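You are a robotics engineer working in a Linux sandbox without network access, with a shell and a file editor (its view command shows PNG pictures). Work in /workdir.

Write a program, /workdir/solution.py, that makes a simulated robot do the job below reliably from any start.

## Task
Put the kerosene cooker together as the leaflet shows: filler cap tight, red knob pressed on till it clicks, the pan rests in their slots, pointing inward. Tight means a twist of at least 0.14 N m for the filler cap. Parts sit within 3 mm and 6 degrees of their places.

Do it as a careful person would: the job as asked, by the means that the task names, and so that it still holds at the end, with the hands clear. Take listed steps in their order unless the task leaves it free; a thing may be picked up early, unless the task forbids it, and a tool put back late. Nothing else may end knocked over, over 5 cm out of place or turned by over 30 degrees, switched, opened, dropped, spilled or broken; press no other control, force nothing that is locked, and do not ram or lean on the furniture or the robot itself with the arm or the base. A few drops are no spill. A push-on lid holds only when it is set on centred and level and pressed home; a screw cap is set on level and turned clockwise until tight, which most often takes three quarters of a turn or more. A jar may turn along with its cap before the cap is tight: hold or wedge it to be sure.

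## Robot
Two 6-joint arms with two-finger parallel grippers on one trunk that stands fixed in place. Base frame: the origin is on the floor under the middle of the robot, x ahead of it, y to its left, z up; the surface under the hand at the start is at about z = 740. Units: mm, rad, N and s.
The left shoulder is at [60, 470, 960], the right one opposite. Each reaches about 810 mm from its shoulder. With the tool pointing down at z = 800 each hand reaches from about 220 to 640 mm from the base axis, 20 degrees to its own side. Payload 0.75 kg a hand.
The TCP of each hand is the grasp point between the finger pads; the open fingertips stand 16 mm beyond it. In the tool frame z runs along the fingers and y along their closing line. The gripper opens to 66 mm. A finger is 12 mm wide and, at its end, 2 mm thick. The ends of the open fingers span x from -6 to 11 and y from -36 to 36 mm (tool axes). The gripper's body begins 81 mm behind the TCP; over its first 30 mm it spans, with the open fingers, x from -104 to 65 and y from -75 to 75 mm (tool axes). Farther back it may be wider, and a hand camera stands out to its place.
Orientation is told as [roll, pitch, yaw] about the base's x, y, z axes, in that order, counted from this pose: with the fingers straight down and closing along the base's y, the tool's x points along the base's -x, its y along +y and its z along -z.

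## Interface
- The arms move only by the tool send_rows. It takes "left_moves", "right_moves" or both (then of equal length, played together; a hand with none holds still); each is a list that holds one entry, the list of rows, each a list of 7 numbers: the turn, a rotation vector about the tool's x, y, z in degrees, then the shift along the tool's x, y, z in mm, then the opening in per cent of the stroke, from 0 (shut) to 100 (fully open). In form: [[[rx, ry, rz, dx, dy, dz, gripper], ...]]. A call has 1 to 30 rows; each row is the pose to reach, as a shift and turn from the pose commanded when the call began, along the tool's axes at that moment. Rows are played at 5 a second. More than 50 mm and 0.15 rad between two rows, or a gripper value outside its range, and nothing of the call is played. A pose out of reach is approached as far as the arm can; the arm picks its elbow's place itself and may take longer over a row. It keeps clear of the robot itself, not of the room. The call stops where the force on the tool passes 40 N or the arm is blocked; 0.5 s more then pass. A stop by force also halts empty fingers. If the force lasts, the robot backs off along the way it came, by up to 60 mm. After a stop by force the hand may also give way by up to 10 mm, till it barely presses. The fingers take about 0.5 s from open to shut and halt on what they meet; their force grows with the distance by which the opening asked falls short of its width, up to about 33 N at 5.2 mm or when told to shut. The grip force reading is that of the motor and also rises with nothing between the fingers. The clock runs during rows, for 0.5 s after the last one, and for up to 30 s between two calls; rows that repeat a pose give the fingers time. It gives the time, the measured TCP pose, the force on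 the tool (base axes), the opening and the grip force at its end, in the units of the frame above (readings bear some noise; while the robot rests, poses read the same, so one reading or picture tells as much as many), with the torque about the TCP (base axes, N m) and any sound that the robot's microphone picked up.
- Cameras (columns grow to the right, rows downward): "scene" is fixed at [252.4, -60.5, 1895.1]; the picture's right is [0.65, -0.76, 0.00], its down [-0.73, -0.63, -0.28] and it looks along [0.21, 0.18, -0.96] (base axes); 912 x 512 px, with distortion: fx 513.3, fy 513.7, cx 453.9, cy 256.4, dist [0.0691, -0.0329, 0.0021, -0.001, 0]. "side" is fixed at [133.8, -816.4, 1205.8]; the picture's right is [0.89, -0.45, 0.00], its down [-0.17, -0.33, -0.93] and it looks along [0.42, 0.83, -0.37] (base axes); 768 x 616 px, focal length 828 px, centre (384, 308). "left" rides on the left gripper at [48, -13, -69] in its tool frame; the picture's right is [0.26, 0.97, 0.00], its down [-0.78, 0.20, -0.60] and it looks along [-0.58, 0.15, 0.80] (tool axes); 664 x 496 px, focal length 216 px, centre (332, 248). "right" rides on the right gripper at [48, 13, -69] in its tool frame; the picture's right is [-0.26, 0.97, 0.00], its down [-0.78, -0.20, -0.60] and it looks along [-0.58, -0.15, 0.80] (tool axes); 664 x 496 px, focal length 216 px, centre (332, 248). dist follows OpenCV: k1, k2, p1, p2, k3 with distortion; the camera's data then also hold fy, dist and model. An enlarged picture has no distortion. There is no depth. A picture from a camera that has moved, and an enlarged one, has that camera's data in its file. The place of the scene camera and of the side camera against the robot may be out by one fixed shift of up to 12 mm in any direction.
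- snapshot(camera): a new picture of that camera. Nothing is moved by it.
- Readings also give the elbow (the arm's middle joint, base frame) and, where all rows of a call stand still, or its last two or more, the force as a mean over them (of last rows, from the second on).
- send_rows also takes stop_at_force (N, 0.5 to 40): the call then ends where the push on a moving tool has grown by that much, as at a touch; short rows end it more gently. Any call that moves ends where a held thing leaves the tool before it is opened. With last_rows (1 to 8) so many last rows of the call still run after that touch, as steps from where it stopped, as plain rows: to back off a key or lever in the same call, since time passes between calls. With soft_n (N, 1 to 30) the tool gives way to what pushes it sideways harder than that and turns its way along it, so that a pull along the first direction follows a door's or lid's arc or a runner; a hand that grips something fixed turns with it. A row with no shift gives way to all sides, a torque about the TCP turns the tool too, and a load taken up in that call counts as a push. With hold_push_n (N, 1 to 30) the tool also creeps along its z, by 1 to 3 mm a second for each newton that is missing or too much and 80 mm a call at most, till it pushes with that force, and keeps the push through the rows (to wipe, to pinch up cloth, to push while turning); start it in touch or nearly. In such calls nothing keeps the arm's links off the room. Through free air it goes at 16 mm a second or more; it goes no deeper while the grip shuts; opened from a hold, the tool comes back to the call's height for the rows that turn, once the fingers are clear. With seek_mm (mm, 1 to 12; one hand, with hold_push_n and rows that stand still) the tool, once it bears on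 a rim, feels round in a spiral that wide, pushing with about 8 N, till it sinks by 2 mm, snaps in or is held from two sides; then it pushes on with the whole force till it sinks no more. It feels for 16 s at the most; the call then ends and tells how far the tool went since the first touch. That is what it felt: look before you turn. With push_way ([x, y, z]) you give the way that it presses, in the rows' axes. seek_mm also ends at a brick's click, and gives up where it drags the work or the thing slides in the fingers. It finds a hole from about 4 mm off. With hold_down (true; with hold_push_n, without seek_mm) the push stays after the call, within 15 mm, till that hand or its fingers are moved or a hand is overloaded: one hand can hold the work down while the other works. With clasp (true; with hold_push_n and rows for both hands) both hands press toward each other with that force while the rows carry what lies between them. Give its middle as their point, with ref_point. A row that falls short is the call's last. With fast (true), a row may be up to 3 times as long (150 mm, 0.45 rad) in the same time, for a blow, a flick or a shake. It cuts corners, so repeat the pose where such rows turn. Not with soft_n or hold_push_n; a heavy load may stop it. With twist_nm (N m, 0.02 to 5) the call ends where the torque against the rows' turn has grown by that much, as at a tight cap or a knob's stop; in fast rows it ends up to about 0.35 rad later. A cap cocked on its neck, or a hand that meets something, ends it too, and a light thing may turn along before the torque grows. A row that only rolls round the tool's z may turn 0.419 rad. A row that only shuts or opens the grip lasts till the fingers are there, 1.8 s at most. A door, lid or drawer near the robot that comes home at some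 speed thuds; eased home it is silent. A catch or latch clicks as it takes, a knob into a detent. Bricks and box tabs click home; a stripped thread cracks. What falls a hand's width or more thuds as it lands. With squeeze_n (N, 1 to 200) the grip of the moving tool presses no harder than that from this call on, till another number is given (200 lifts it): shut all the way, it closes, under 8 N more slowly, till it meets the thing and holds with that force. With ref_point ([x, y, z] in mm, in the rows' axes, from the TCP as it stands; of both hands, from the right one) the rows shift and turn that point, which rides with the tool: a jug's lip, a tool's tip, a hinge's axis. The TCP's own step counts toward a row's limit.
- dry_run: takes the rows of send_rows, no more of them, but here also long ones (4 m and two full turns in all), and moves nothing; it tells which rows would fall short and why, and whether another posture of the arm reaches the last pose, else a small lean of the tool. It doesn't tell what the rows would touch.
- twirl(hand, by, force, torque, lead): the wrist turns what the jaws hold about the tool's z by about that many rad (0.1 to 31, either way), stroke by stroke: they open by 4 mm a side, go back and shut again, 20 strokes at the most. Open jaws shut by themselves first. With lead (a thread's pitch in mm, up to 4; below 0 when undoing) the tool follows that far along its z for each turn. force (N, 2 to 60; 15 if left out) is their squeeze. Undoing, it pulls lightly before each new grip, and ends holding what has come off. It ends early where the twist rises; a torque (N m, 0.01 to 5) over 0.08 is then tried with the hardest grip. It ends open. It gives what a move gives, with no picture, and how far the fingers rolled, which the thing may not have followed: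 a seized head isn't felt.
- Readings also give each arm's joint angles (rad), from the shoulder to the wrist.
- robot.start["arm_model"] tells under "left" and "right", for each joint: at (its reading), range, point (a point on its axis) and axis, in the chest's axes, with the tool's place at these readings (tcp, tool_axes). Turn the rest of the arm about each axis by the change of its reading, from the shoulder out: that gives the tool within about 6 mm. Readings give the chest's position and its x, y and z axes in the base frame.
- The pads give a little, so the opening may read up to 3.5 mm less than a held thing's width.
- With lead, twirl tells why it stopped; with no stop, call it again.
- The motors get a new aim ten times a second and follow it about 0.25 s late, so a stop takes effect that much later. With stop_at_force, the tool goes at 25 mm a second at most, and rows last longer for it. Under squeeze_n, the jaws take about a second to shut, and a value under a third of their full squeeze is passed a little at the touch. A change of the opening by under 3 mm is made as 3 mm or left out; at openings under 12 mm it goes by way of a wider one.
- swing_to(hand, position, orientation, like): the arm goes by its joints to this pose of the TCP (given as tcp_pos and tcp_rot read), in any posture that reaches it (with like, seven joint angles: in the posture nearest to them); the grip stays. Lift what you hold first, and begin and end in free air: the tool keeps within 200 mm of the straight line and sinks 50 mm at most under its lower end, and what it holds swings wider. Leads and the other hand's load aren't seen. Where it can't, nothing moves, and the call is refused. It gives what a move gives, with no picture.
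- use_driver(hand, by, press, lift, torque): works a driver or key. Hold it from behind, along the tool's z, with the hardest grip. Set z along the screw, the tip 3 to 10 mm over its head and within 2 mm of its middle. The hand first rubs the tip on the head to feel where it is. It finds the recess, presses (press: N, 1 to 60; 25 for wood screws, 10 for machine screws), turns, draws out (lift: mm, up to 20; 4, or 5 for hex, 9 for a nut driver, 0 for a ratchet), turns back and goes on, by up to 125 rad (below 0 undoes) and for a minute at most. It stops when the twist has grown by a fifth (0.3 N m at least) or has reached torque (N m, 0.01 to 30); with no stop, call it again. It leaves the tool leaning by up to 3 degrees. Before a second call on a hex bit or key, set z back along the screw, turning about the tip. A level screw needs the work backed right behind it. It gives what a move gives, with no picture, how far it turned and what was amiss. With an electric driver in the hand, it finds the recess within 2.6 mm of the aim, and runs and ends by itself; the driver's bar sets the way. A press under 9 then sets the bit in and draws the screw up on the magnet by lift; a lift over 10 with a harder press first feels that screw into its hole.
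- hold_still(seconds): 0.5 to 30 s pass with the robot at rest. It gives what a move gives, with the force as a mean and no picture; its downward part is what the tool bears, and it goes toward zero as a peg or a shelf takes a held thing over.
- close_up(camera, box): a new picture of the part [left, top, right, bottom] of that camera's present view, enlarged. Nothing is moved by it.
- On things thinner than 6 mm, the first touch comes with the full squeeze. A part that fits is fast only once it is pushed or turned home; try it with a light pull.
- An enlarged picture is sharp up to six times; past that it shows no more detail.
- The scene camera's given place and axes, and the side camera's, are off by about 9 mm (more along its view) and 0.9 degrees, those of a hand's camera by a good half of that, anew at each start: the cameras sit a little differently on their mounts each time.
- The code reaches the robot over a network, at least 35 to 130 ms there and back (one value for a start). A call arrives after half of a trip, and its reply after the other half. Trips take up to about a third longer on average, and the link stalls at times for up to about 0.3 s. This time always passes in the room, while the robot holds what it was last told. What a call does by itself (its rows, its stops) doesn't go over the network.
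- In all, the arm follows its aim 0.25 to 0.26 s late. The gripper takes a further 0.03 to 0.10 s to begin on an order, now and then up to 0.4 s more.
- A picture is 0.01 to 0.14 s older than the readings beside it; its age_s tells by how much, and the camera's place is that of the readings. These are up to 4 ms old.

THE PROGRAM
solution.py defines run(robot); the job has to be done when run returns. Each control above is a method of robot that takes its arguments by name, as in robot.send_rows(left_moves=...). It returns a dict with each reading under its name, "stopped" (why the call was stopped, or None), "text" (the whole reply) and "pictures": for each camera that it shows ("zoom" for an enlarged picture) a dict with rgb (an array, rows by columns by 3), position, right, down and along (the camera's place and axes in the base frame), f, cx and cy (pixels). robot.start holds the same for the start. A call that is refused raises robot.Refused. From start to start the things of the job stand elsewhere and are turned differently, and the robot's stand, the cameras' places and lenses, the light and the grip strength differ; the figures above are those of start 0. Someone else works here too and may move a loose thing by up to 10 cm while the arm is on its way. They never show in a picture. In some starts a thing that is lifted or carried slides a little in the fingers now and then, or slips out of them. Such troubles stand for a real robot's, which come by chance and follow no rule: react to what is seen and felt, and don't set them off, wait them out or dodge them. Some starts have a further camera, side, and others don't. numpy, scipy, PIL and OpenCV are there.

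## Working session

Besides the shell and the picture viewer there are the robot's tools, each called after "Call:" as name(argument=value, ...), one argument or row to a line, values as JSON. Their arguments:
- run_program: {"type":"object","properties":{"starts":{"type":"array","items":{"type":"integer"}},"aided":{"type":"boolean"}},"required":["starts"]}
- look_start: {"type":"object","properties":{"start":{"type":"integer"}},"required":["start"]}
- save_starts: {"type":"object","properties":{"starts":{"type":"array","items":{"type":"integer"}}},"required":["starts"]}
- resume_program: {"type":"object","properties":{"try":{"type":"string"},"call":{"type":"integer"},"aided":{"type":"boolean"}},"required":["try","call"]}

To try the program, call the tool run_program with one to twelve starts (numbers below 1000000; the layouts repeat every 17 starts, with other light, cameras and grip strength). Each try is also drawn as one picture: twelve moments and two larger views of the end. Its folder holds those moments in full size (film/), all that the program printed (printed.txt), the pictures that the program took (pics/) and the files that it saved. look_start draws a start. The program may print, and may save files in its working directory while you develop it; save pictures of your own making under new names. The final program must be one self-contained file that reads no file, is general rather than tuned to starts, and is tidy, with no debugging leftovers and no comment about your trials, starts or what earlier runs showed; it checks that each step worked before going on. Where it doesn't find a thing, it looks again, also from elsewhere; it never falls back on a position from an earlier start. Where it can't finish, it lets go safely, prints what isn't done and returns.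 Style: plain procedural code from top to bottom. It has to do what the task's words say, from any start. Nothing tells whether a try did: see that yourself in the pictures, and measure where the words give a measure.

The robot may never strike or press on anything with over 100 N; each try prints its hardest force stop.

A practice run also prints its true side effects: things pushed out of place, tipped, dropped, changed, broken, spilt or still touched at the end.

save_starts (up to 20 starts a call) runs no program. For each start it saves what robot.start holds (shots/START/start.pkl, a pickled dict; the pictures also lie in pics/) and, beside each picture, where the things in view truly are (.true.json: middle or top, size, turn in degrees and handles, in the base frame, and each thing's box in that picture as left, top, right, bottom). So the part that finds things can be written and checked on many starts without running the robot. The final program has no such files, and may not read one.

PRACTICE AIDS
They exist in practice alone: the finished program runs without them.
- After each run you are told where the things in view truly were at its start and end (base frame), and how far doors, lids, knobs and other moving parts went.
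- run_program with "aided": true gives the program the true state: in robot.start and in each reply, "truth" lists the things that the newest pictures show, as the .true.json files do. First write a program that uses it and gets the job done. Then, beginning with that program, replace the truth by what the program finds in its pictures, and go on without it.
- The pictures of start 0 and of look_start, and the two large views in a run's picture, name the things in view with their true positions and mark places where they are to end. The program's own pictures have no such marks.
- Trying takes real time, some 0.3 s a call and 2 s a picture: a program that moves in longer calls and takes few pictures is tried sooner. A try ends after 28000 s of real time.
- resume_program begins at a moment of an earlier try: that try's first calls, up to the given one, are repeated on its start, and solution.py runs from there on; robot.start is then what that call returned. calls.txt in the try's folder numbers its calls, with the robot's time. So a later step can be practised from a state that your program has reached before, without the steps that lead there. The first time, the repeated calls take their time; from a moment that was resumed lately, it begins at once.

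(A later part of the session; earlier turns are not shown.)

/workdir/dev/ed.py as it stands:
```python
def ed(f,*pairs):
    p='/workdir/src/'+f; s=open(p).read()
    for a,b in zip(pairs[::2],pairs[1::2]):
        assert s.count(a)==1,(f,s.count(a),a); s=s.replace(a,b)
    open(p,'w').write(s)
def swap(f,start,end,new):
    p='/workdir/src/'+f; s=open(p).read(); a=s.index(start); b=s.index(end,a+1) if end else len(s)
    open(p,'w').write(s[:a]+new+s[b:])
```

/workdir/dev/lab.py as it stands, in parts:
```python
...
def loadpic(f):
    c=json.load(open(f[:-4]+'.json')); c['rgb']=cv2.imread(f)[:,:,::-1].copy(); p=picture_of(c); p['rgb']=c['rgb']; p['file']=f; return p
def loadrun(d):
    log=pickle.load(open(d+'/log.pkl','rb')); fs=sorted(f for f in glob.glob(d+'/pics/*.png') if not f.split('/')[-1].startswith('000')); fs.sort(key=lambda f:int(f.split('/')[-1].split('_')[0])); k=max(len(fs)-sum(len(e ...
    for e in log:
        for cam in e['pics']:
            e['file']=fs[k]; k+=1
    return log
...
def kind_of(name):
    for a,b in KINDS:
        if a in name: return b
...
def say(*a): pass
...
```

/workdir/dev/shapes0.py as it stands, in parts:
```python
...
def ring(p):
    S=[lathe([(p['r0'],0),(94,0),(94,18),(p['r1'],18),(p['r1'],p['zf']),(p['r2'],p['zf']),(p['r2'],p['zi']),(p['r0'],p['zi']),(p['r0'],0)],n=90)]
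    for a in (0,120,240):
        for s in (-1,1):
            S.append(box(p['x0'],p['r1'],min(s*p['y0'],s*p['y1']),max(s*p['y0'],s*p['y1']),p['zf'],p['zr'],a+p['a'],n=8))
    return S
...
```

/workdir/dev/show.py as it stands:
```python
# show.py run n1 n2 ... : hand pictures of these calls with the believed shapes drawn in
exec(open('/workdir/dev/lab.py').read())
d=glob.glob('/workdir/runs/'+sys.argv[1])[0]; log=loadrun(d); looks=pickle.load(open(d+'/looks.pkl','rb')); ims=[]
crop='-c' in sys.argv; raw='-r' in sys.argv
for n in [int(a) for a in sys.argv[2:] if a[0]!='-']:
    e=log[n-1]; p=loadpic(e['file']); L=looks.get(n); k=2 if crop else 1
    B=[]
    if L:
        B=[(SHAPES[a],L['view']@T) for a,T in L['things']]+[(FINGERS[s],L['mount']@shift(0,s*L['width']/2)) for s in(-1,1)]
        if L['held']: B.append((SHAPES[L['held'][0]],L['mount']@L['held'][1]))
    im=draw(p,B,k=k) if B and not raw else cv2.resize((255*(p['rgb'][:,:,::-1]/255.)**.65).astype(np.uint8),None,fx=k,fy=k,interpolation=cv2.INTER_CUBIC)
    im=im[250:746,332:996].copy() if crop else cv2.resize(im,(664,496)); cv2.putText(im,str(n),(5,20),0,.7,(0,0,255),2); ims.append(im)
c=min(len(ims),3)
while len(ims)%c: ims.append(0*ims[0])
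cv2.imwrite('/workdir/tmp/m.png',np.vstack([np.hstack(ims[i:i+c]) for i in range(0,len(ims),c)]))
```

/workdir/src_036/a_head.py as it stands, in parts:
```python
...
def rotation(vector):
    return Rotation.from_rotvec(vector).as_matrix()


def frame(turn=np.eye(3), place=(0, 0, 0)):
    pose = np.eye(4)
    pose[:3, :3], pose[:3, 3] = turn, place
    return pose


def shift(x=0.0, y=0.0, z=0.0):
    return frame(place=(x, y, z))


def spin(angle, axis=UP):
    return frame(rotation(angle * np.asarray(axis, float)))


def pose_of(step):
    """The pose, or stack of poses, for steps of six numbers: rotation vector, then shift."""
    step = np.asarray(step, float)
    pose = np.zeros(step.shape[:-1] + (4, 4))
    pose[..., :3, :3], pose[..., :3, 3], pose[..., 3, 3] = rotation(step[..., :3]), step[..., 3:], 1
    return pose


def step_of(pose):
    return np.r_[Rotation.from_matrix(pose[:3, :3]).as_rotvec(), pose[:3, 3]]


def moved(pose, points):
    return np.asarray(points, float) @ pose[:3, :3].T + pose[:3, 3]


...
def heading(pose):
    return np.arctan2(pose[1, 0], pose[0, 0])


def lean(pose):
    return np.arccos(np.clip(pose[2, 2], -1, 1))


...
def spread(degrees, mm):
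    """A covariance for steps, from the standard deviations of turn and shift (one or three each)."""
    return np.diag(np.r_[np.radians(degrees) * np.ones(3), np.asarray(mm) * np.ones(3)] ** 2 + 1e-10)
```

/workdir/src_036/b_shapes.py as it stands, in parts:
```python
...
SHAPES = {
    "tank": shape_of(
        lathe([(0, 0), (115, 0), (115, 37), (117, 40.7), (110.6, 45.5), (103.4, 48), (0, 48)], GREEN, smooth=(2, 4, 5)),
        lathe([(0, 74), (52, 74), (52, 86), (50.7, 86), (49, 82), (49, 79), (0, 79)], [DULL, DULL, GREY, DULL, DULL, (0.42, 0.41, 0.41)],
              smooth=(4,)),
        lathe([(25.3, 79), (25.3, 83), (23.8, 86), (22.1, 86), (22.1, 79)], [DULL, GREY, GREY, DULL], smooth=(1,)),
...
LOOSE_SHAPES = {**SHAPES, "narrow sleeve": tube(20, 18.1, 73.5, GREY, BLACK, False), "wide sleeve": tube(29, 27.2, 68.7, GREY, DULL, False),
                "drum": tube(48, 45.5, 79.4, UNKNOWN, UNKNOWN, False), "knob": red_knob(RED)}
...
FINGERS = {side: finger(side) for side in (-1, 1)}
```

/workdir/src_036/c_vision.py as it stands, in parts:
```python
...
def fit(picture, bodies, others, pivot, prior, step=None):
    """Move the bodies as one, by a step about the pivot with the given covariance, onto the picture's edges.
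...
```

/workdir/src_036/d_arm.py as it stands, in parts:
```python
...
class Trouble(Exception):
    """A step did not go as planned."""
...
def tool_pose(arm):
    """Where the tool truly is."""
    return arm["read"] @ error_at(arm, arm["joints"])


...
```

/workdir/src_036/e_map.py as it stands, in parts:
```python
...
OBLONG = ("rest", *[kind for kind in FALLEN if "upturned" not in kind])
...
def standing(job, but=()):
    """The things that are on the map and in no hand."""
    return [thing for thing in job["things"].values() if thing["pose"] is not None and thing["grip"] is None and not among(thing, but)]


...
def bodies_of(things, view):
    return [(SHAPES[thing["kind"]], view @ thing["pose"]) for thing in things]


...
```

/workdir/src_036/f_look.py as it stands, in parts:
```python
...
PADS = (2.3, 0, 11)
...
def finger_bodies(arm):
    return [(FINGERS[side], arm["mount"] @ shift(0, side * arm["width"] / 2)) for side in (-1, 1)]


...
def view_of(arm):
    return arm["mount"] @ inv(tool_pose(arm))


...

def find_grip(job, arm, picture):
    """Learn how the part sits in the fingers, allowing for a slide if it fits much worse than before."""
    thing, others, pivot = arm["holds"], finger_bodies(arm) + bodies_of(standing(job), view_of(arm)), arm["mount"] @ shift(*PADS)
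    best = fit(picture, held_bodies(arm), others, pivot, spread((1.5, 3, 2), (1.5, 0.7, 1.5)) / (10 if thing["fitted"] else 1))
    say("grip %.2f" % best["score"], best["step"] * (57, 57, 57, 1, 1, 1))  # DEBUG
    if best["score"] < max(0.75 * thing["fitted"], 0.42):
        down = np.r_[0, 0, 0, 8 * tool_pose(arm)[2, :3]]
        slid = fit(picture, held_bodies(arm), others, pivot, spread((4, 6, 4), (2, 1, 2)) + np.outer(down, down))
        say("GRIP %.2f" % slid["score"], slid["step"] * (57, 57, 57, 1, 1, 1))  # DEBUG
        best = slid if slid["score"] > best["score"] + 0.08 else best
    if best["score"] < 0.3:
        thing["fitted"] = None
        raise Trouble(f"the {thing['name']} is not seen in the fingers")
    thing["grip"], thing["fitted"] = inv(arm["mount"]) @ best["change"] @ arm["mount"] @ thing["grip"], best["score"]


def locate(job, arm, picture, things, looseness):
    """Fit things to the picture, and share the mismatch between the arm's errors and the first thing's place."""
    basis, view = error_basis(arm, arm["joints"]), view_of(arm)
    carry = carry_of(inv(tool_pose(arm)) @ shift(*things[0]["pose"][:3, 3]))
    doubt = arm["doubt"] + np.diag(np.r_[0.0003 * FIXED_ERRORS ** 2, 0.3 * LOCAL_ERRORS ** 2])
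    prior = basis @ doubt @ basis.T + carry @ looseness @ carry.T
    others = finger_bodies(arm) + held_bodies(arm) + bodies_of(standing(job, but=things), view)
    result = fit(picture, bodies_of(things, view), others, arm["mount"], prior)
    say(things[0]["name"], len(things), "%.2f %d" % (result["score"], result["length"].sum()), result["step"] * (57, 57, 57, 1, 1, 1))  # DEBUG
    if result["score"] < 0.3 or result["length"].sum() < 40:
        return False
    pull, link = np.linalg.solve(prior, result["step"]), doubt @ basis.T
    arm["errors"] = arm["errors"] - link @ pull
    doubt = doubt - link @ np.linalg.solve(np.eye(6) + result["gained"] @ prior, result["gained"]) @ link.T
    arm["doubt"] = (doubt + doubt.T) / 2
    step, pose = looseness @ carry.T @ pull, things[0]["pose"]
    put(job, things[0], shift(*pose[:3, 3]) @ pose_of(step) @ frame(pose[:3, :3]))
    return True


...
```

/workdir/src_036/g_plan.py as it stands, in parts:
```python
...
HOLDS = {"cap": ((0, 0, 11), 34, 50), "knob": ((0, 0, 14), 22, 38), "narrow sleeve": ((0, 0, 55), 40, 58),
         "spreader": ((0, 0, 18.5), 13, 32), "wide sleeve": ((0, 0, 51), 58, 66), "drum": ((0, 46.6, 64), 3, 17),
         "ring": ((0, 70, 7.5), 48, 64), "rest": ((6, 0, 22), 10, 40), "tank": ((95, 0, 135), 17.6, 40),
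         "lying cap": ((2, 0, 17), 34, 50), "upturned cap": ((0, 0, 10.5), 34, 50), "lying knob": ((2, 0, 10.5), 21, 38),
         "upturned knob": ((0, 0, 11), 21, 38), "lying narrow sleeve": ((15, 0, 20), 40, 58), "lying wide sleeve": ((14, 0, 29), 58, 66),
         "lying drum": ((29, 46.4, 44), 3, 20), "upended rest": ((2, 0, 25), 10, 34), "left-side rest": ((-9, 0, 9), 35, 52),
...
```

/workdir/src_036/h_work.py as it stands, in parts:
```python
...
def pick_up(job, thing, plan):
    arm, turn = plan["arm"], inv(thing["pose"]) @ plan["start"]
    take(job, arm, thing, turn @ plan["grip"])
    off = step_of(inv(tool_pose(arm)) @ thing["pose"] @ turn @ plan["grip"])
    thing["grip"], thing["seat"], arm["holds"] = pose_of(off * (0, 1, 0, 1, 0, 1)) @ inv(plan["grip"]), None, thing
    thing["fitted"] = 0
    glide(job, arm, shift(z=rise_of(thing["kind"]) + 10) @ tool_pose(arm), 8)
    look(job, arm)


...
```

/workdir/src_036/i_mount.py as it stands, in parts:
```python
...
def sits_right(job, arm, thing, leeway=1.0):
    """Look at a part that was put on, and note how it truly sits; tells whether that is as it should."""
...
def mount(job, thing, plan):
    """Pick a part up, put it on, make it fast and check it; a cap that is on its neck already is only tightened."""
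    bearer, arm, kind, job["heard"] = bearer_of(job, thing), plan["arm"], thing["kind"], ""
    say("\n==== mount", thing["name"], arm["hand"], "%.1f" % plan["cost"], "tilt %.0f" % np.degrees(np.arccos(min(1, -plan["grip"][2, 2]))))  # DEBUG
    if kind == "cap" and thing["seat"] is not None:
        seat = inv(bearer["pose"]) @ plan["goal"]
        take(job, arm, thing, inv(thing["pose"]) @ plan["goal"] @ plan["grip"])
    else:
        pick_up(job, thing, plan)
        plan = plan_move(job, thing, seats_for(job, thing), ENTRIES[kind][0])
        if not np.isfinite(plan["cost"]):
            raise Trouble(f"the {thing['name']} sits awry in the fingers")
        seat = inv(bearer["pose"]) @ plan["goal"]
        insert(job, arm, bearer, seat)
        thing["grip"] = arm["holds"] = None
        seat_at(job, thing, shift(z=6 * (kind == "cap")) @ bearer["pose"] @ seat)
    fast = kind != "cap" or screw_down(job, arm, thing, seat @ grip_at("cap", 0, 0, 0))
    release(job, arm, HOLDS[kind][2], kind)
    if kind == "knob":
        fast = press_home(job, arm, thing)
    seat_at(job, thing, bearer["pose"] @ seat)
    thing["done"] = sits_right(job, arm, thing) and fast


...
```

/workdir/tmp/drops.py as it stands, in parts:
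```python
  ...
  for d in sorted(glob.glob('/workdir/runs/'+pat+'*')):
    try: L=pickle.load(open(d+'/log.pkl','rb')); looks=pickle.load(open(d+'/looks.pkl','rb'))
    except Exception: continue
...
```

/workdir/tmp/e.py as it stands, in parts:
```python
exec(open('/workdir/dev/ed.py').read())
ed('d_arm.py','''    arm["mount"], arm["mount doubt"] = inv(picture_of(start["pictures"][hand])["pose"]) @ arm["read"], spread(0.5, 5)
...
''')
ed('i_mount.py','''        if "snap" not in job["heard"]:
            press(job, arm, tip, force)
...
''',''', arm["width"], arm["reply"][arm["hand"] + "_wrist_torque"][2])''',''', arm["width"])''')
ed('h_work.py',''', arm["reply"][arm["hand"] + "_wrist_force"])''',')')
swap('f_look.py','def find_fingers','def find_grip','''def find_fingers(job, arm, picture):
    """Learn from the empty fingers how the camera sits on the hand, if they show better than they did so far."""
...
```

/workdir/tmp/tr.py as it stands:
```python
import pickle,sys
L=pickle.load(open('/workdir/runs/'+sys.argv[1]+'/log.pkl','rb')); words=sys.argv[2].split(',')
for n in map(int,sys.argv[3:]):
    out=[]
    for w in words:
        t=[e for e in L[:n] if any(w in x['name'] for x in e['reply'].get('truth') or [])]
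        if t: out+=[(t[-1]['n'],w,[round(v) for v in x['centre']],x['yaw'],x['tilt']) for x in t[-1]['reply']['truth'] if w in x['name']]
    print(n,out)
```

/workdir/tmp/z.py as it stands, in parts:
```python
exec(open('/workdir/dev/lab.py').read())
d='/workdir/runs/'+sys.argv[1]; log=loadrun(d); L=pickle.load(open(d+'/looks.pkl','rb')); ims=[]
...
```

```bash
cd /workdir && cat > tmp/gripeval.py <<'E'
exec(open('/workdir/dev/lab.py').read())
np.set_printoptions(precision=1)
for d in sys.argv[1:]:
    log=loadrun(d); L=pickle.load(open(d+'/looks.pkl','rb')); prev=None; t0=time.time(); cnt=0
    for n in sorted(L):
        l=L[n]
        if not l['held']: prev=None; continue
        kind,grip=l['held']; start=grip if prev is None else prev; prev=grip
        e=log[n-1]; p=loadpic(e['file']); tr=e['reply'].get('truth') or []
        tank=[T for k,T in l['things'] if k=='tank'][0]
        def err(g):
            mid=moved(l['tool']@g,SHAPES[kind]['middle']); c=[np.array(t['centre']) for t in tr if kind_of(t['name']) and kind.endswith(kind_of(t['name']))]
            if not c: return np.nan
            return mid[2]-min(c,key=lambda x:norm(x-mid))[2]
        others=[(FINGERS[s],l['mount']@shift(0,s*l['width']/2)) for s in (-1,1)]+[(SHAPES[a],l['view']@T) for a,T in l['things']]
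        pivot=l['mount']@shift(*PADS); B=[(LOOSE_SHAPES[kind],l['mount']@start)]
        a=fit(p,B,others,pivot,spread((1.5,3,2),(1.5,.7,1.5))/10)
        down=np.r_[0,0,0,8*l['tool'][2,:3]]
        b=fit(p,B,others,pivot,spread((4,6,4),(2,1,2))+np.outer(down,down)); cnt+=1
        ga,gb=[inv(l['mount'])@r['change']@l['mount']@start for r in (a,b)]
        print(d[-2:],n,kind.replace(' ','_'),'%.2f %.2f %.1f %.1f %d %d'%(a['score'],b['score'],err(ga),err(gb),a['length'].sum(),b['length'].sum()),b['step']*(57,57,57,1,1,1),flush=True)
E
(python3 tmp/gripeval.py runs/036_start3? runs/036_start4[03] > tmp/o1.txt 2>&1 & python3 tmp/gripeval.py runs/036_start4[4-8] runs/036_start50 > tmp/o2.txt 2>&1; wait); cat tmp/o1.txt tmp/o2.txt > tmp/o.txt; wc -l tmp/o.txt; awk '$5>$4+0.03' tmp/o.txt | cut -c1-110 | head -70
```

```text
911 tmp/o.txt
34 251 rest 0.85 0.91 -0.3 -2.9 160 164 [-1.   0.5  0.1 -0.5 -0.6  2.5]
34 458 knob 0.59 0.63 -0.8 -1.9 188 184 [ 0.  -2.3 -0.  -0.8 -0.2  1.1]
34 623 wide_sleeve 0.76 0.80 -0.8 -0.7 508 508 [-0.1  1.5  0.1  0.2  0.1  0. ]
34 638 drum 0.46 0.67 -2.2 -0.3 418 422 [ 0.3 -1.8  2.  -0.8 -0.3 -2.6]
34 640 drum 0.58 0.81 -3.3 -1.4 417 431 [ 0.3 -1.8  2.1 -0.8 -0.3 -2.5]
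34 642 drum 0.59 0.82 -4.2 -2.5 417 429 [ 0.5 -1.9  2.2 -1.  -0.3 -2.3]
34 644 drum 0.61 0.81 -2.4 -0.6 416 425 [ 0.5 -1.9  2.2 -0.8 -0.2 -2.4]
34 648 drum 0.64 0.82 -1.7 0.1 418 428 [ 0.7 -1.9  2.  -0.7 -0.2 -2.3]
34 650 drum 0.57 0.75 -3.3 -1.3 468 471 [ 0.6 -2.   2.  -0.8 -0.2 -2.4]
34 663 drum 0.56 0.63 -3.5 -4.2 325 323 [ 0.5  1.3 -0.   0.8 -0.   1.1]
34 742 rest 0.87 0.94 -0.8 -1.9 190 196 [-0.7  0.6 -0.2 -0.1 -0.1  1.1]
36 200 knob 0.78 0.82 -1.1 -1.0 224 228 [ 1.1 -0.3 -0.3  0.1 -0.  -0.1]
36 204 knob 0.79 0.84 -0.4 -0.1 220 214 [-1.  -0.2  0.3  0.3  0.2 -0.3]
36 206 knob 0.74 0.79 -1.4 -1.0 220 214 [-1.3 -2.3  0.4  0.3  0.1 -0.5]
36 216 knob 0.63 0.74 -1.1 -0.8 216 212 [-1.8 -2.   0.5  0.4  0.2 -0.4]
36 290 spreader 0.76 0.87 -0.5 0.4 306 332 [-0.5 -6.8  0.2  1.1  0.2 -1.3]
36 292 spreader 0.66 0.83 -1.3 -0.7 308 331 [-0.4 -6.6  0.2  1.   0.  -1. ]
36 295 spreader 0.62 0.81 -1.9 -1.2 314 333 [ 0.  -5.4  0.   1.   0.1 -0.8]
36 297 spreader 0.64 0.84 -2.4 -1.3 322 332 [ 0.3 -6.3 -0.1  0.5  0.1 -1.1]
36 308 spreader 0.61 0.82 -2.3 -1.2 325 329 [-0.2 -5.2  0.1  0.2 -0.  -1.4]
36 729 rest 0.88 0.92 0.5 -2.4 170 171 [ 4.2 -0.9  1.5 -0.8 -0.3  2.8]
36 731 rest 0.84 0.93 -0.3 -3.1 168 172 [ 1.1 -0.6  0.5 -0.7  0.4  2.8]
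37 95 cap 0.63 0.83 -1.3 -2.3 298 306 [-0.7  1.3  0.2  0.5 -0.   1.5]
37 128 cap 0.54 0.64 -1.3 -2.9 364 362 [ 0.5 -0.8  0.7 -1.2 -1.5  1.7]
37 260 knob 0.67 0.71 -1.6 -1.3 182 182 [-0.6  0.6  0.3  0.4  0.3 -0.7]
37 350 spreader 0.70 0.76 0.5 1.5 284 282 [-2.5 -2.4  0.4  0.3 -0.4 -1.1]
37 354 spreader 0.66 0.80 0.5 1.1 254 245 [-1.7  2.4  0.3 -0.6 -0.3 -0.6]
37 356 spreader 0.77 0.82 -2.0 -0.5 280 264 [-2.5  3.8  0.3 -0.5 -0.2 -1.5]
37 359 spreader 0.71 0.76 -1.2 -0.6 284 284 [-0.7  2.1  0.1  0.1  0.1 -0.8]
37 430 drum 0.55 0.59 -2.4 -1.7 871 868 [ 0.7  1.1  0.5 -0.1 -0.4 -1.4]
37 588 rest 0.45 0.86 5.9 0.6 283 286 [-0.3  0.8 -0.6  0.6 -0.3  5.6]
37 595 rest 0.81 0.86 -0.0 1.0 287 282 [-0.5  0.9 -0.   0.7 -0.1 -0.9]
37 629 rest 0.76 0.80 10.4 9.4 252 280 [ 0.  -1.9  0.1  0.3  0.1  1.2]
37 635 rest 0.75 0.79 11.0 12.5 221 253 [ 0.5 -1.9 -0.   1.5 -0.4 -1.2]
37 638 rest 0.72 0.85 11.2 12.4 218 270 [ 0.4 -1.7  0.5  1.3 -0.4 -0.9]
37 649 rest 0.76 0.85 9.9 14.2 199 250 [ 0.2 -6.1  1.6  0.7 -0.7 -3.6]
37 668 rest 0.81 0.85 10.0 10.8 273 266 [-0.  -2.1  0.1  0.7 -0.  -0.6]
37 686 rest 0.83 0.88 9.9 -1.0 250 218 [ 2.7  1.4 -0.  -1.4  1.7 10.7]
37 721 rest 0.44 0.59 11.0 2.5 286 279 [ 3.9 -1.   0.1 -1.5  0.9  8.7]
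37 823 rest 0.72 0.78 -0.4 0.1 286 285 [ 0.2 -0.1 -0.2  0.1 -0.1 -0.7]
39 90 cap 0.62 0.66 5.1 4.7 370 367 [ 0.3 -0.2  0.1 -0.2 -0.2  0.5]
39 92 cap 0.12 0.71 6.1 -0.1 349 336 [-3.3 -0.5 -0.  -0.2  0.   6.2]
39 97 cap 0.70 0.80 -1.5 -2.4 335 343 [-0.3  0.8  0.1 -0.6 -0.3  1.3]
39 286 knob 0.45 0.60 0.9 -0.4 176 168 [0.2 0.9 0.  0.1 0.  1.4]
39 288 knob 0.53 0.62 -0.9 1.2 190 200 [-0.4 -0.7  0.1  1.8  0.2 -2. ]
39 291 knob 0.51 0.57 -1.0 1.0 190 196 [-0.7  0.1  0.   1.5  0.  -1.9]
39 305 knob 0.48 0.59 -0.5 1.6 190 198 [-0.9 -0.5  0.1  1.5  0.1 -2.2]
39 404 spreader 0.65 0.79 -1.9 -0.9 358 369 [-0.9  0.1  0.2  1.   0.1 -1.4]
39 418 spreader 0.74 0.78 -0.8 0.1 353 367 [-0.9  0.2  0.2  0.7  0.  -1.3]
39 492 wide_sleeve 0.51 0.55 -0.9 -0.8 827 803 [ 0.   0.8  0.   0.6  0.2 -0.2]
39 537 drum 0.46 0.54 -0.8 -0.8 767 780 [ 1.   0.2 -0.7 -0.1 -0.1 -0.7]
39 554 drum 0.50 0.54 -1.0 -0.7 748 721 [ 0.5  1.2 -0.8 -0.1 -0.2 -0.8]
40 68 cap 0.64 0.71 1.2 0.2 346 355 [-1.1 -0.4  0.  -0.4 -0.1  1.8]
40 95 cap 0.61 0.65 -0.6 -0.9 336 330 [-1.1  0.6  0.1 -0.7 -0.2  0.3]
40 212 knob 0.62 0.71 -2.0 -2.5 172 178 [ 1.6 -3.2  0.4 -0.5 -0.2  0.4]
40 214 knob 0.61 0.68 -1.7 -2.0 172 172 [-0.7 -4.3 -0.2 -0.5  0.2  0.2]
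40 216 knob 0.55 0.69 -0.3 -1.1 162 170 [ 2.2 -4.   0.6 -0.7 -0.2  0.6]
40 218 knob 0.63 0.76 -1.4 -2.2 170 176 [ 1.4 -4.5  0.4 -0.6 -0.1  0.7]
40 223 knob 0.64 0.69 -1.9 -2.4 170 176 [ 0.6 -3.   0.2 -0.5  0.   0.4]
40 235 knob 0.62 0.71 -1.8 -2.7 170 178 [ 1.2 -5.   0.3 -1.  -0.2  0.8]
40 335 narrow_sleeve 0.50 0.54 0.7 1.1 638 639 [-0.4  0.8  0.2  1.   0.1 -0.9]
40 338 narrow_sleeve 0.52 0.56 -0.2 0.1 651 651 [ 0.1  0.5  0.   0.7 -0.  -0.6]
40 378 spreader 0.67 0.71 0.1 0.4 334 339 [-0.8  2.5 -0.1  0.2  0.  -0.4]
40 459 drum 0.57 0.61 -1.0 -1.2 735 737 [ 0.1  0.2 -0.1  0.  -0.   1.3]
40 480 drum 0.58 0.62 -0.0 0.1 495 471 [-0.6  0.4 -0.1  0.  -0.3 -0. ]
40 752 upended_rest 0.79 0.84 0.2 -0.5 195 196 [-0.7 -0.3  0.3 -0.2  0.1  0.7]
40 755 upended_rest 0.80 0.84 1.8 1.3 197 198 [-0.5 -0.2  0.3 -0.2  0.2  1. ]
40 758 upended_rest 0.78 0.84 0.8 0.4 197 195 [-0.5 -0.   0.3 -0.2  0.1  0.9]
40 790 rest 0.93 0.97 0.0 0.1 233 227 [-0.1 -0.1  0.  -0.  -0.  -0.1]
40 800 rest 0.57 0.65 -0.2 0.5 212 221 [ 3.5  0.7 -0.3  0.1 -0.8 -0.7]
```

```bash
cd /workdir && cat > tmp/gripeval2.py <<'E'
exec(open('/workdir/dev/lab.py').read())
np.set_printoptions(precision=2)
d=sys.argv[1]; log=loadrun(d); L=pickle.load(open(d+'/looks.pkl','rb'))
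for n in map(int,sys.argv[2:]):
    l=L[n]; kind,start=l['held']; e=log[n-1]; p=loadpic(e['file'])
    others=[(FINGERS[s],l['mount']@shift(0,s*l['width']/2)) for s in (-1,1)]+[(SHAPES[a],l['view']@T) for a,T in l['things']]
    pivot=l['mount']@shift(*PADS); B=[(LOOSE_SHAPES[kind],l['mount']@start)]
    down=np.r_[0,0,0,8*l['tool'][2,:3]]
    out=[]
    for k in (0,4,8,12,16):
        b=fit(p,B,others,pivot,spread((4,6,4),(2,1,2))+np.outer(down,down),-down*k/8); out.append('%.2f/%d/%.1f'%(b['score'],b['length'].sum(),b['step'][5]))
    print(n,out,l['width'])
E
python3 tmp/gripeval2.py runs/036_start37 629 631 633 635 638 649 652 665 773 775 777 779; python3 - <<'E'
import numpy as np
R=[l.split() for l in open('/workdir/tmp/o.txt')]
a=np.array([[float(x) for x in r[3:7]] for r in R]); ok=~np.isnan(a[:,2]); a=a[ok]
print('all',np.median(a[:,2]),np.percentile(abs(a[:,2]+.8),[50,90,98]),np.percentile(abs(a[:,3]+.8),[50,90,98]))
for m in (.03,.05,.08,.12):
    s=a[:,1]>a[:,0]+m; print(m,s.sum(),np.mean(abs(a[s,2]+.8)).round(2),np.mean(abs(a[s,3]+.8)).round(2),(abs(a[s,3]+.8)>abs(a[s,2]+.8)+2).sum(),(abs(a[s,3]+.8)<abs(a[s,2]+.8)-2).sum())
print([ (r[0],r[1],r[2],r[5]) for r in R if r[5]!='nan' and abs(float(r[5])+.8)>3.2])
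E
```

```text
629 ['0.78/282/1.4', '0.80/280/1.2', '0.80/278/1.2', '0.77/274/9.7', '0.69/283/2.3'] 9.0
631 ['0.79/284/1.1', '0.80/276/1.1', '0.75/230/1.1', '0.71/278/6.5', '0.57/272/9.5'] 9.0
633 ['0.79/280/0.7', '0.79/280/0.7', '0.79/280/0.7', '0.79/279/0.7', '0.66/280/9.8'] 9.0
635 ['0.77/255/-1.2', '0.79/254/-1.3', '0.72/218/0.9', '0.53/212/6.5', '0.59/269/6.4'] 9.0
638 ['0.82/272/-1.3', '0.85/268/-1.4', '0.79/216/-0.9', '0.85/270/-1.0', '0.45/218/7.9'] 9.0
649 ['0.80/264/-2.5', '0.85/251/-3.6', '0.81/250/-1.8', '0.55/191/8.6', '0.81/253/-1.4'] 9.0
652 ['0.81/267/-1.2', '0.85/270/-0.9', '0.85/270/-0.9', '0.65/264/6.2', '0.47/273/8.9'] 9.0
665 ['0.81/266/-1.8', '0.81/268/-1.7', '0.77/280/-0.3', '0.72/278/-0.8', '0.44/279/10.0'] 9.0
773 ['0.91/272/-0.0', '0.90/270/0.9', '0.85/271/1.4', '0.69/269/4.3', '0.60/237/6.1'] 9.0
775 ['0.91/255/1.0', '0.91/255/1.0', '0.91/255/1.0', '0.60/220/6.8', '0.53/230/6.5'] 9.0
777 ['0.94/272/1.1', '0.94/272/1.1', '0.94/272/1.1', '0.85/269/2.9', '0.40/268/6.8'] 9.0
779 ['0.91/256/0.8', '0.91/256/0.8', '0.92/254/0.8', '0.34/276/8.6', '0.34/276/11.7'] 9.0
all -0.5 [0.6  1.8  6.62] [0.7  2.1  3.88]
0.03 193 1.59 1.5 6 14
0.05 133 1.62 1.5 6 12
0.08 90 1.91 1.57 5 11
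0.12 48 2.69 1.34 2 11
[('34', '642', 'drum', '-4.2'), ('36', '517', 'rest', '2.6'), ('36', '594', 'ring', '2.6'), ('37', '538', 'ring', '2.6'), ('37', '588', 'rest', '5.9'), ('37', '629', 'rest', '10.4'), ('37', '631', 'rest', '9.4'), ('37', '633', 'rest', '8.7'), ('37', '635', 'rest', '11.0'), ('37', '638', 'rest', '11.2'), ('37', '649', 'rest', '9.9'), ('37', '652', 'rest', '8.7'), ('37', '665', 'rest', '9.7'), ('37', '668', 'rest', '10.0'), ('37', '686', 'rest', '9.9'), ('37', '688', 'rest', '9.1'), ('37', '700', 'rest', '10.5'), ('37', '702', 'rest', '9.7'), ('37', '716', 'rest', '10.2'), ('37', '719', 'rest', '9.9'), ('37', '721', 'rest', '11.0'), ('39', '90', 'cap', '5.1'), ('39', '92', 'cap', '6.1'), ('40', '333', 'narrow_sleeve', '2.6'), ('40', '842', 'rest', '2.9'), ('40', '866', 'rest', '2.6'), ('46', '455', 'wide_sleeve', '3.3'), ('46', '727', 'rest', '2.9'), ('46', '793', 'rest', '3.4'), ('46', '797', 'rest', '2.7'), ('46', '799', 'rest', '5.5'), ('47', '286', 'cap', '5.0'), ('47', '666', 'drum', '20.6'), ('50', '117', 'wide_sleeve', '2.5')]
```

```bash
cd /workdir && cat > tmp/gripeval3.py <<'E'
exec(open('/workdir/dev/lab.py').read())
np.set_printoptions(precision=1)
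def squared(kind,g):
    P=shift(*PADS); g=inv(P)@g
    if kind in OBLONG:
        y=g[:3,1]*np.sign(g[1,1]); v=np.cross(y,(0,1,0)); g=frame(rotation(v))@g
    else:
        g=spin(np.arcsin(g[1,2])*np.sign(g[2,2]),(1,0,0))@g
    if kind not in ('drum','ring'): g=shift(0,-moved(g,HOLDS[kind][0])[1])@g
    return P@g
for d in sys.argv[1:]:
    log=loadrun(d); L=pickle.load(open(d+'/looks.pkl','rb')); prev=None; t0=time.time(); cnt=0
    for n in sorted(L):
        l=L[n]
        if not l['held']: prev=None; continue
        kind,grip=l['held']; start=grip if prev is None else prev; prev=grip
        e=log[n-1]; p=loadpic(e['file']); tr=e['reply'].get('truth') or []
        def err(g):
            mid=moved(l['tool']@g,SHAPES[kind]['middle']); c=[np.array(t['centre']) for t in tr if kind_of(t['name']) and kind.endswith(kind_of(t['name']))]
            if not c: return np.nan
            return mid[2]-min(c,key=lambda x:norm(x-mid))[2]
        others=[(FINGERS[s],l['mount']@shift(0,s*l['width']/2)) for s in (-1,1)]+[(SHAPES[a],l['view']@T) for a,T in l['things']]
        pivot=l['mount']@shift(*PADS); B=[(LOOSE_SHAPES[kind],l['mount']@start)]
        a=fit(p,B,others,pivot,spread((1.5,3,2),(1.5,.7,1.5))/10)
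        down=np.r_[0,0,0,8*l['tool'][2,:3]]; s2=squared(kind,start)
        b=fit(p,[(LOOSE_SHAPES[kind],l['mount']@s2)],others,pivot,spread((1,5,1.5),(1.5,.7,1.5))+np.outer(down,down)); cnt+=1
        ga,gb=[inv(l['mount'])@r['change']@l['mount']@s for r,s in ((a,start),(b,s2))]
        print(d[-2:],n,kind.replace(' ','_'),'%.2f %.2f %.1f %.1f %d %d'%(a['score'],b['score'],err(ga),err(gb),a['length'].sum(),b['length'].sum()),b['step']*(57,57,57,1,1,1),step_of(inv(shift(*PADS))@s2@inv(start)@shift(*PADS))*(57,57,57,1,1,1),flush=True)
E
(python3 tmp/gripeval3.py runs/036_start3? runs/036_start4[03] > tmp/o1.txt 2>&1 & python3 tmp/gripeval3.py runs/036_start4[4-8] runs/036_start50 > tmp/o2.txt 2>&1; wait); cat tmp/o1.txt tmp/o2.txt > tmp/o.txt; python3 - <<'E'
import numpy as np
R=[l.split() for l in open('/workdir/tmp/o.txt')]
a=np.array([[float(x) for x in r[3:7]] for r in R]); ok=~np.isnan(a[:,2]); a=a[ok]
print('all',np.median(a[:,2]),np.percentile(abs(a[:,2]+.8),[50,90,98]),np.percentile(abs(a[:,3]+.8),[50,90,98]))
for m in (.03,.05,.08,.12):
    s=a[:,1]>a[:,0]+m; print(m,s.sum(),np.mean(abs(a[s,2]+.8)).round(2),np.mean(abs(a[s,3]+.8)).round(2),(abs(a[s,3]+.8)>abs(a[s,2]+.8)+2).sum(),(abs(a[s,3]+.8)<abs(a[s,2]+.8)-2).sum())
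E
awk '$6!="nan" && ($6>2.4||$6<-4||$7>2.4||$7<-4)' tmp/o.txt | cut -c1-130
```

```text
all -0.5 [0.6  1.8  6.62] [0.7  1.8  2.88]
0.03 163 2.21 1.07 2 25
0.05 116 2.56 1.09 1 23
0.08 70 2.99 1.04 1 18
0.12 44 3.39 0.92 0 14
34 642 drum 0.59 0.81 -4.2 -2.6 417 428 [ 0.5 -1.8  1.1  0.  -0.3 -2.9] [-0.7 -0.   0.   0.  -0.  -0. ]
36 517 rest 0.78 0.78 2.6 2.5 196 200 [-0.5  0.1  0.3  0.   0.2  0.1] [ 0.7 -0.  -0.   0.  -0.2 -0. ]
36 594 ring 0.81 0.81 2.6 2.6 3392 3395 [-0.   0.1  0.   0.  -0.  -0.1] [-0. -0.  0.  0. -0.  0.]
37 538 ring 0.78 0.78 2.6 2.6 3160 3160 [ 0.1 -0.  -0.   0.  -0.   0. ] [-0.1 -0.  -0.   0.   0.   0. ]
37 588 rest 0.42 0.87 5.9 0.7 285 286 [0.2 0.5 0.4 0.5 0.1 5.4] [-0.5  0.  -1.   0.  -0.5 -0. ]
37 629 rest 0.76 0.83 10.4 1.2 252 280 [-0.9 -0.9  0.1 -1.7  0.2  9.5] [ 3.   0.  -0.2  0.   1.   0. ]
37 631 rest 0.76 0.85 9.4 -0.0 242 280 [-0.8 -1.1  0.1 -1.8  0.3  9.7] [ 3.   0.  -0.2  0.   1.   0. ]
37 633 rest 0.76 0.82 8.7 -0.9 246 275 [-0.8 -1.1  0.1 -1.8  0.3  9.8] [ 3.1  0.  -0.2  0.   1.   0. ]
37 635 rest 0.74 0.92 11.0 -0.4 221 215 [ 0.5 -0.3 -0.1 -1.6  0.4 11.6] [ 3.1 -0.  -0.2 -0.   1.   0. ]
37 638 rest 0.73 0.91 11.2 -0.2 228 244 [ 0.6 -0.2  0.2 -1.7  0.3 11.5] [ 3.   0.   0.3 -0.   1.1 -0. ]
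37 649 rest 0.76 0.83 9.9 -0.9 199 224 [ 0.4  1.4 -0.  -1.2  0.2 10.7] [ 3.   0.   0.3 -0.   1.2  0. ]
37 652 rest 0.79 0.93 8.7 -2.0 222 228 [ 0.4 -0.5 -0.2 -1.9  0.3 10.8] [ 3.  -0.   0.2 -0.   1.3  0. ]
37 665 rest 0.81 0.91 9.7 -1.7 276 244 [ 0.4 -0.4  0.2 -2.2  0.3 11.4] [ 2.7 -0.   0.   0.   1.4 -0. ]
37 668 rest 0.81 0.89 10.0 0.1 273 228 [ 0.2 -0.9 -0.1 -1.8  0.2  9.9] [ 2.6 -0.  -0.1  0.   1.4  0. ]
37 686 rest 0.83 0.86 9.9 -0.9 250 219 [ 0.1  1.5 -0.  -1.3  0.3 10.7] [ 2.6  0.  -0.1  0.   1.4  0. ]
37 688 rest 0.83 0.89 9.1 -1.6 266 229 [ 0.2 -0.5 -0.1 -2.   0.4 10.8] [ 2.7 -0.  -0.2  0.   1.4  0. ]
37 700 rest 0.80 0.84 10.5 -1.5 273 184 [ 0.4  0.3  0.3 -2.2  0.4 12. ] [ 2.7  0.  -0.3  0.   1.4 -0. ]
37 702 rest 0.77 0.86 9.7 -0.4 271 224 [ 0.5 -0.2 -0.2 -1.9  0.2 10. ] [ 2.6  0.  -0.3  0.   1.4  0. ]
37 716 rest 0.79 0.89 10.2 -0.5 271 242 [ 0.6 -0.3 -0.1 -2.1  0.2 10.7] [ 2.5 -0.  -0.1 -0.   1.5 -0. ]
37 719 rest 0.77 0.82 9.9 -1.5 286 280 [-0.2 -0.7  0.3 -2.4  0.2 11.5] [ 2.5  0.  -0.2  0.   1.5 -0. ]
37 721 rest 0.44 0.60 11.0 -0.1 286 285 [-0.  -0.3  0.3 -2.1  0.2 11.2] [ 2.8 -0.  -0.4 -0.   1.4  0. ]
39 90 cap 0.61 0.65 5.1 4.9 370 364 [ 0.1 -0.1  0.1 -0.1 -0.5  0.3] [-0.   0.   0.   0.   0.4  0. ]
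39 92 cap 0.15 0.66 6.2 -0.0 351 332 [-0.1 -3.6  0.   0.4 -0.   6.2] [-0.   0.   0.   0.   0.4  0. ]
40 333 narrow_sleeve 0.68 0.67 2.6 2.6 728 728 [ 0.1 -0.  -0.1 -0.  -0.4 -0. ] [-0.1 -0.  -0.  -0.   0.4  0. ]
40 842 rest 0.67 0.93 2.9 -0.8 179 183 [ 0.5 -1.1  0.2 -0.   0.2  4. ] [ 0.3  0.  -0.   0.  -0.2  0. ]
40 866 rest 0.63 0.93 2.6 -0.6 158 123 [ 0.4 -2.2  0.5 -0.3  0.1  3.4] [-0.2  0.   0.4  0.   0.1  0. ]
43 651 rest 0.46 0.44 -0.3 -4.4 127 117 [-0.3  0.9 -0.  -2.2  0.2  3.4] [ 0.   0.  -0.4  0.  -0.1 -0. ]
45 643 rest 0.48 0.41 0.0 4.6 229 220 [ 0.7  4.6 -0.9 -1.5 -1.2 -3.9] [ 0.6 -0.  -1.2  0.  -0.3  0. ]
46 455 wide_sleeve 0.38 0.69 3.2 -0.8 992 990 [-0.3 -1.4  0.2  1.4 -0.2  4.4] [ 0.1  0.   0.  -0.   0.2  0. ]
46 727 rest 0.78 0.86 2.9 4.0 104 103 [-0.1 -0.5  0.1  0.1  0.1 -1.2] [ 0.8 -0.  -0.3 -0.  -0.4  0. ]
46 734 rest 0.73 0.76 1.8 2.8 100 100 [-0.2 -0.6  0.1 -0.1  0.2 -1.2] [ 0.8  0.   0.   0.  -0.4 -0. ]
46 793 rest 0.66 0.90 3.4 2.0 97 99 [-0.4 -2.3 -0.   0.   0.   2. ] [ 0.9  0.  -0.1 -0.  -0.1 -0. ]
46 797 rest 0.64 0.83 2.7 1.3 95 99 [-0.4 -2.4  0.1  0.1  0.1  1.8] [ 0.8  0.  -0.  -0.  -0.  -0. ]
46 799 rest 0.36 0.87 5.5 2.1 95 91 [-0.4 -3.2 -0.  -1.2  0.   3.6] [ 0.7  0.  -0.   0.  -0.   0. ]
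47 193 cap 0.67 0.76 -3.0 -4.1 365 365 [ 0.4 -1.  -0.  -0.8 -0.2  1.3] [-0.1 -0.   0.   0.  -0.  -0. ]
47 286 cap 0.26 0.89 5.0 0.4 328 320 [-0.1  0.6  0.  -0.2 -0.   4.8] [ 0.  -0.  -0.  -0.   0.1 -0. ]
47 666 drum 0.20 0.80 20.7 -0.3 574 731 [ 0.8 -4.5  1.2  5.8  0.1 19.4] [-0.4  0.   0.  -0.  -0.   0. ]
50 117 wide_sleeve 0.65 0.67 2.5 2.5 994 994 [-0.3 -0.  -0.   0.  -0.5  0. ] [ 0.1 -0.  -0.   0.   0.6  0. ]
50 958 rest 0.73 0.74 2.2 2.5 132 132 [ 0.3 -0.7  0.6  0.   0.1 -0.3] [ 0.2  0.  -0.4  0.  -0.2  0. ]
```

```bash
cd /workdir && python3 tmp/tr.py 036_start39 ring,tank,rest 730 && python3 - <<'E'
exec(open('/workdir/dev/ed.py').read())
swap('f_look','def find_grip','def locate','''def squared(grip, planned):
    """The grip, less what the pads do not allow: from the planned one it can only turn about their closing line and shift across it."""
    pads = shift(*PADS)
    return pads @ pose_of(step_of(inv(pads) @ grip @ inv(planned) @ pads) * (0, 1, 0, 1, 0, 1)) @ inv(pads) @ planned


def find_grip(job, arm, picture):
    """Learn how the part sits in the fingers: about as before, or, where that fits clearly better, slid down."""
    thing, others, pivot = arm["holds"], finger_bodies(arm) + bodies_of(standing(job), view_of(arm)), arm["mount"] @ shift(*PADS)
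    down, tried = np.r_[0, 0, 0, 8 * tool_pose(arm)[2, :3]], []
    for bonus, grip, prior in ((0.05, thing["grip"], spread((1.5, 3, 2), (1.5, 0.7, 1.5)) / (10 if thing["fitted"] else 1)),
                               (0, squared(thing["grip"], thing["planned"]), spread((1, 5, 1.5), (1.5, 0.7, 1.5)) + np.outer(down, down))):
        body = arm["mount"] @ grip
        result = fit(picture, [(LOOSE_SHAPES[thing["kind"]], body)], others, pivot, prior)
        tried.append((result["score"] + bonus, result["score"], inv(arm["mount"]) @ result["change"] @ body))
    _, score, grip = max(tried, key=lambda item: item[0])
    say("grip %.2f %.2f" % (tried[0][1], tried[1][1]), step_of(inv(shift(*PADS)) @ grip @ inv(thing["grip"]) @ shift(*PADS)) * (57, 57, 57, 1, 1, 1))  # DEBUG
    if score < 0.3:
        thing["fitted"] = None
        raise Trouble(f"the {thing['name']} is not seen in the fingers")
    thing["grip"], thing["fitted"] = grip, score


''')
ed('h_work','''    off = step_of(inv(tool_pose(arm)) @ thing["pose"] @ turn @ plan["grip"])
    thing["grip"], thing["seat"], arm["holds"] = pose_of(off * (0, 1, 0, 1, 0, 1)) @ inv(plan["grip"]), None, thing
    thing["fitted"] = 0
''','''    thing["planned"], thing["fitted"], thing["seat"], arm["holds"] = inv(plan["grip"]), 0, None, thing
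    thing["grip"] = squared(inv(tool_pose(arm)) @ thing["pose"] @ turn, thing["planned"])
''')
ed('i_mount','''    thing["done"] = sits_right(job, arm, thing) and fast
''','''    thing["done"] = fast
    thing["done"] &= sits_right(job, arm, thing)
''')
E
cat dev/ed.py; python3 dev/show.py 036_start39 730 769 808
```

```text
730 [(730, 'ring', [504, 174, 775], -136.0, 17), (730, 'tank', [342, 50, 829], -108.0, 0), (730, 'rest', [593, 230, 757], 146.0, 0), (730, 'rest', [451, 229, 759], 141.0, 11), (730, 'rest', [344, 380, 757], -52.0, 0)]
def ed(f,*pairs):
    p='/workdir/src/'+f; s=open(p).read()
    for a,b in zip(pairs[::2],pairs[1::2]):
        assert s.count(a)==1,(f,s.count(a),a); s=s.replace(a,b)
    open(p,'w').write(s)
def swap(f,start,end,new):
    p='/workdir/src/'+f; s=open(p).read(); a=s.index(start); b=s.index(end,a+1) if end else len(s)
    open(p,'w').write(s[:a]+new+s[b:])Traceback (most recent call last):
  File "<stdin>", line 2, in <module>
  File "<string>", line 7, in swap
FileNotFoundError: [Errno 2] No such file or directory: '/workdir/src/f_look'
```

View /workdir/tmp/m.png

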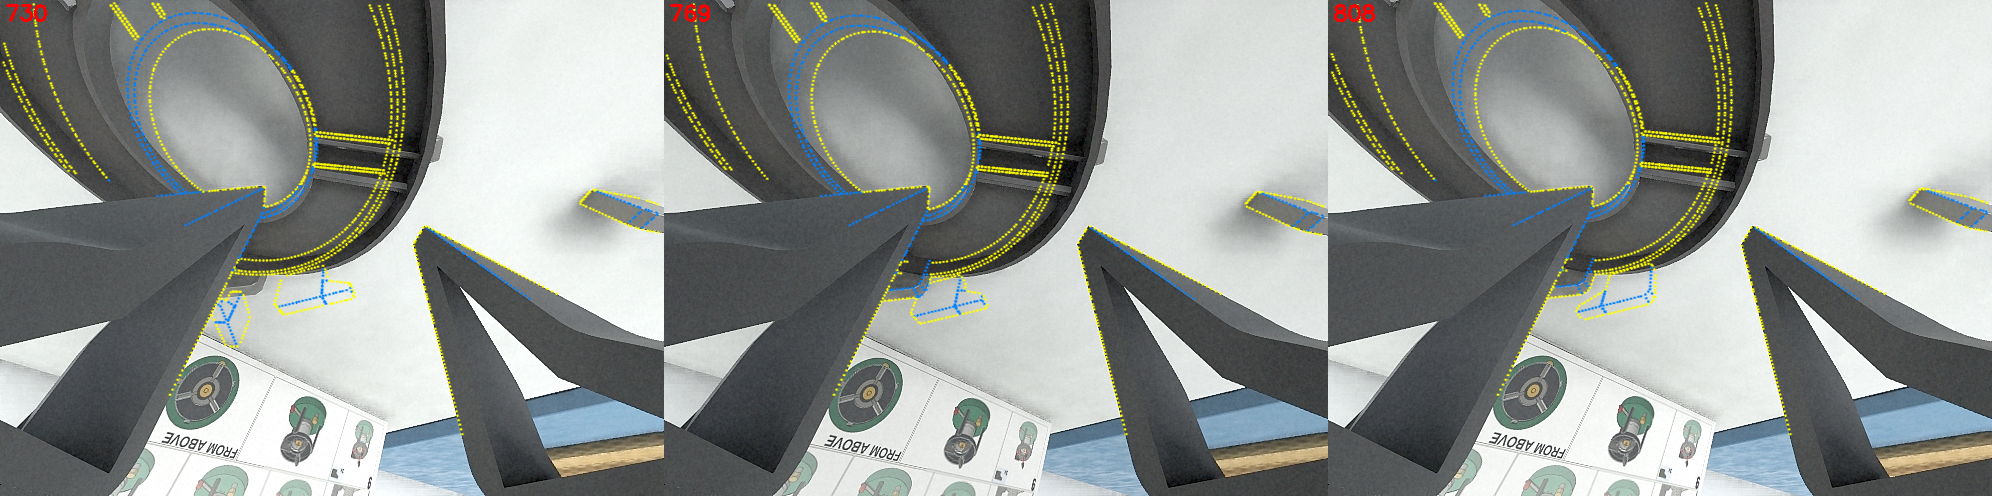

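```bash
cd /workdir && python3 - <<'E'
exec(open('/workdir/dev/ed.py').read())
swap('f_look.py','def find_grip','def locate','''def squared(grip, planned):
    """The grip, less what the pads do not allow: from the planned one it can only turn about their closing line and shift across it."""
    pads = shift(*PADS)
    return pads @ pose_of(step_of(inv(pads) @ grip @ inv(planned) @ pads) * (0, 1, 0, 1, 0, 1)) @ inv(pads) @ planned


def find_grip(job, arm, picture):
    """Learn how the part sits in the fingers: about as before, or, where that fits clearly better, slid down."""
    thing, others, pivot = arm["holds"], finger_bodies(arm) + bodies_of(standing(job), view_of(arm)), arm["mount"] @ shift(*PADS)
    down, tried = np.r_[0, 0, 0, 8 * tool_pose(arm)[2, :3]], []
    for bonus, grip, prior in ((0.05, thing["grip"], spread((1.5, 3, 2), (1.5, 0.7, 1.5)) / (10 if thing["fitted"] else 1)),
                               (0, squared(thing["grip"], thing["planned"]), spread((1, 5, 1.5), (1.5, 0.7, 1.5)) + np.outer(down, down))):
        body = arm["mount"] @ grip
        result = fit(picture, [(LOOSE_SHAPES[thing["kind"]], body)], others, pivot, prior)
        tried.append((result["score"] + bonus, result["score"], inv(arm["mount"]) @ result["change"] @ body))
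    _, score, grip = max(tried, key=lambda item: item[0])
    say("grip %.2f %.2f" % (tried[0][1], tried[1][1]), step_of(inv(shift(*PADS)) @ grip @ inv(thing["grip"]) @ shift(*PADS)) * (57, 57, 57, 1, 1, 1))  # DEBUG
    if score < 0.3:
        thing["fitted"] = None
        raise Trouble(f"the {thing['name']} is not seen in the fingers")
    thing["grip"], thing["fitted"] = grip, score


''')
ed('h_work.py','''    off = step_of(inv(tool_pose(arm)) @ thing["pose"] @ turn @ plan["grip"])
    thing["grip"], thing["seat"], arm["holds"] = pose_of(off * (0, 1, 0, 1, 0, 1)) @ inv(plan["grip"]), None, thing
    thing["fitted"] = 0
''','''    thing["planned"], thing["fitted"], thing["seat"], arm["holds"] = inv(plan["grip"]), 0, None, thing
    thing["grip"] = squared(inv(tool_pose(arm)) @ thing["pose"] @ turn, thing["planned"])
''')
ed('i_mount.py','''    thing["done"] = sits_right(job, arm, thing) and fast
''','''    thing["done"] = fast
    thing["done"] &= sits_right(job, arm, thing)
''')
E
cat > tmp/ring6.py <<'E'
exec(open('/workdir/dev/lab.py').read())
np.set_printoptions(precision=1)
d='runs/036_start39'; log=loadrun(d); L=pickle.load(open(d+'/looks.pkl','rb'))
for n in map(int,sys.argv[1:]):
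    l=L[n]; p=loadpic(log[n-1]['file']); view=l['view']; ring=[T for k,T in l['things'] if k=='ring'][0]; tank=[T for k,T in l['things'] if k=='tank'][0]
    print(n,'ring',ring[:3,3],np.degrees(heading(ring)),'tank',(tank@shift(14.5))[:3,3],'tool',l['tool'][:3,3])
    others=[(FINGERS[s],l['mount']@shift(0,s*l['width']/2)) for s in (-1,1)]+[(SHAPES[a],view@T) for a,T in l['things'] if a!='ring']
    t=time.time(); out=[]
    for tilt in (15,32):
      for a in np.radians(range(0,360,45)):
        pose=shift(*ring[:3,3])@shift(z=94*np.sin(np.radians(tilt)))@spin(np.radians(tilt),(np.cos(a),np.sin(a),0))@frame(ring[:3,:3])
        r=fit(p,[(SHAPES['ring'],view@pose)],others,view@pose,spread((7,7,15),(10,10,12))); P=pose@pose_of(r['step'])
        out.append((r['length'].sum()*(r['score']-.4),r['score'],tilt,np.degrees(a),P[:3,3],np.degrees(lean(P)),np.degrees(heading(P))))
    print('%.1fs'%(time.time()-t))
    for o in sorted(out,key=lambda o:-o[1])[:5]: print('  %.0f %.2f'%o[:2],*o[2:5],'%.1f %.1f'%o[5:])
E
grep -o "^look 6[6-9][0-9]\|^look 7[0-2][0-9]" runs/036_start39/said.txt | tr '\n' ' '; python3 tmp/ring6.py 730 769
```

```text
look 661 look 663 look 665 look 682 look 693 look 706 look 720 look 723 look 726 730 ring [520.5 189.3 740. ] 102.61932355313319 tank [353.8  63.  740. ] tool [489.1 249.3 818.6]
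4.4s
  1340 0.79 15 315.0 [512.7 187.7 766.2] 16.8 102.8
  1336 0.79 15 90.0 [512.7 187.7 766.2] 16.8 102.8
  1336 0.79 15 135.0 [512.7 187.7 766.2] 16.8 102.8
  1334 0.79 15 45.0 [512.7 187.7 766.2] 16.8 102.8
  1334 0.79 15 0.0 [512.7 187.7 766.2] 16.8 102.8
769 ring [520.5 189.3 740. ] 102.61932327067944 tank [353.8  62.8 740. ] tool [488.2 248.6 816.7]
4.0s
  1295 0.78 15 315.0 [512.4 187.4 766.3] 16.8 102.7
  1286 0.77 15 135.0 [512.4 187.4 766.3] 16.8 102.7
  1285 0.77 32 135.0 [512.4 187.4 766.3] 16.8 102.7
  932 0.67 15 0.0 [512.5 187.7 766. ] 16.7 102.9
  347 0.50 15 90.0 [514.3 187.4 761.8] 13.1 101.8
```

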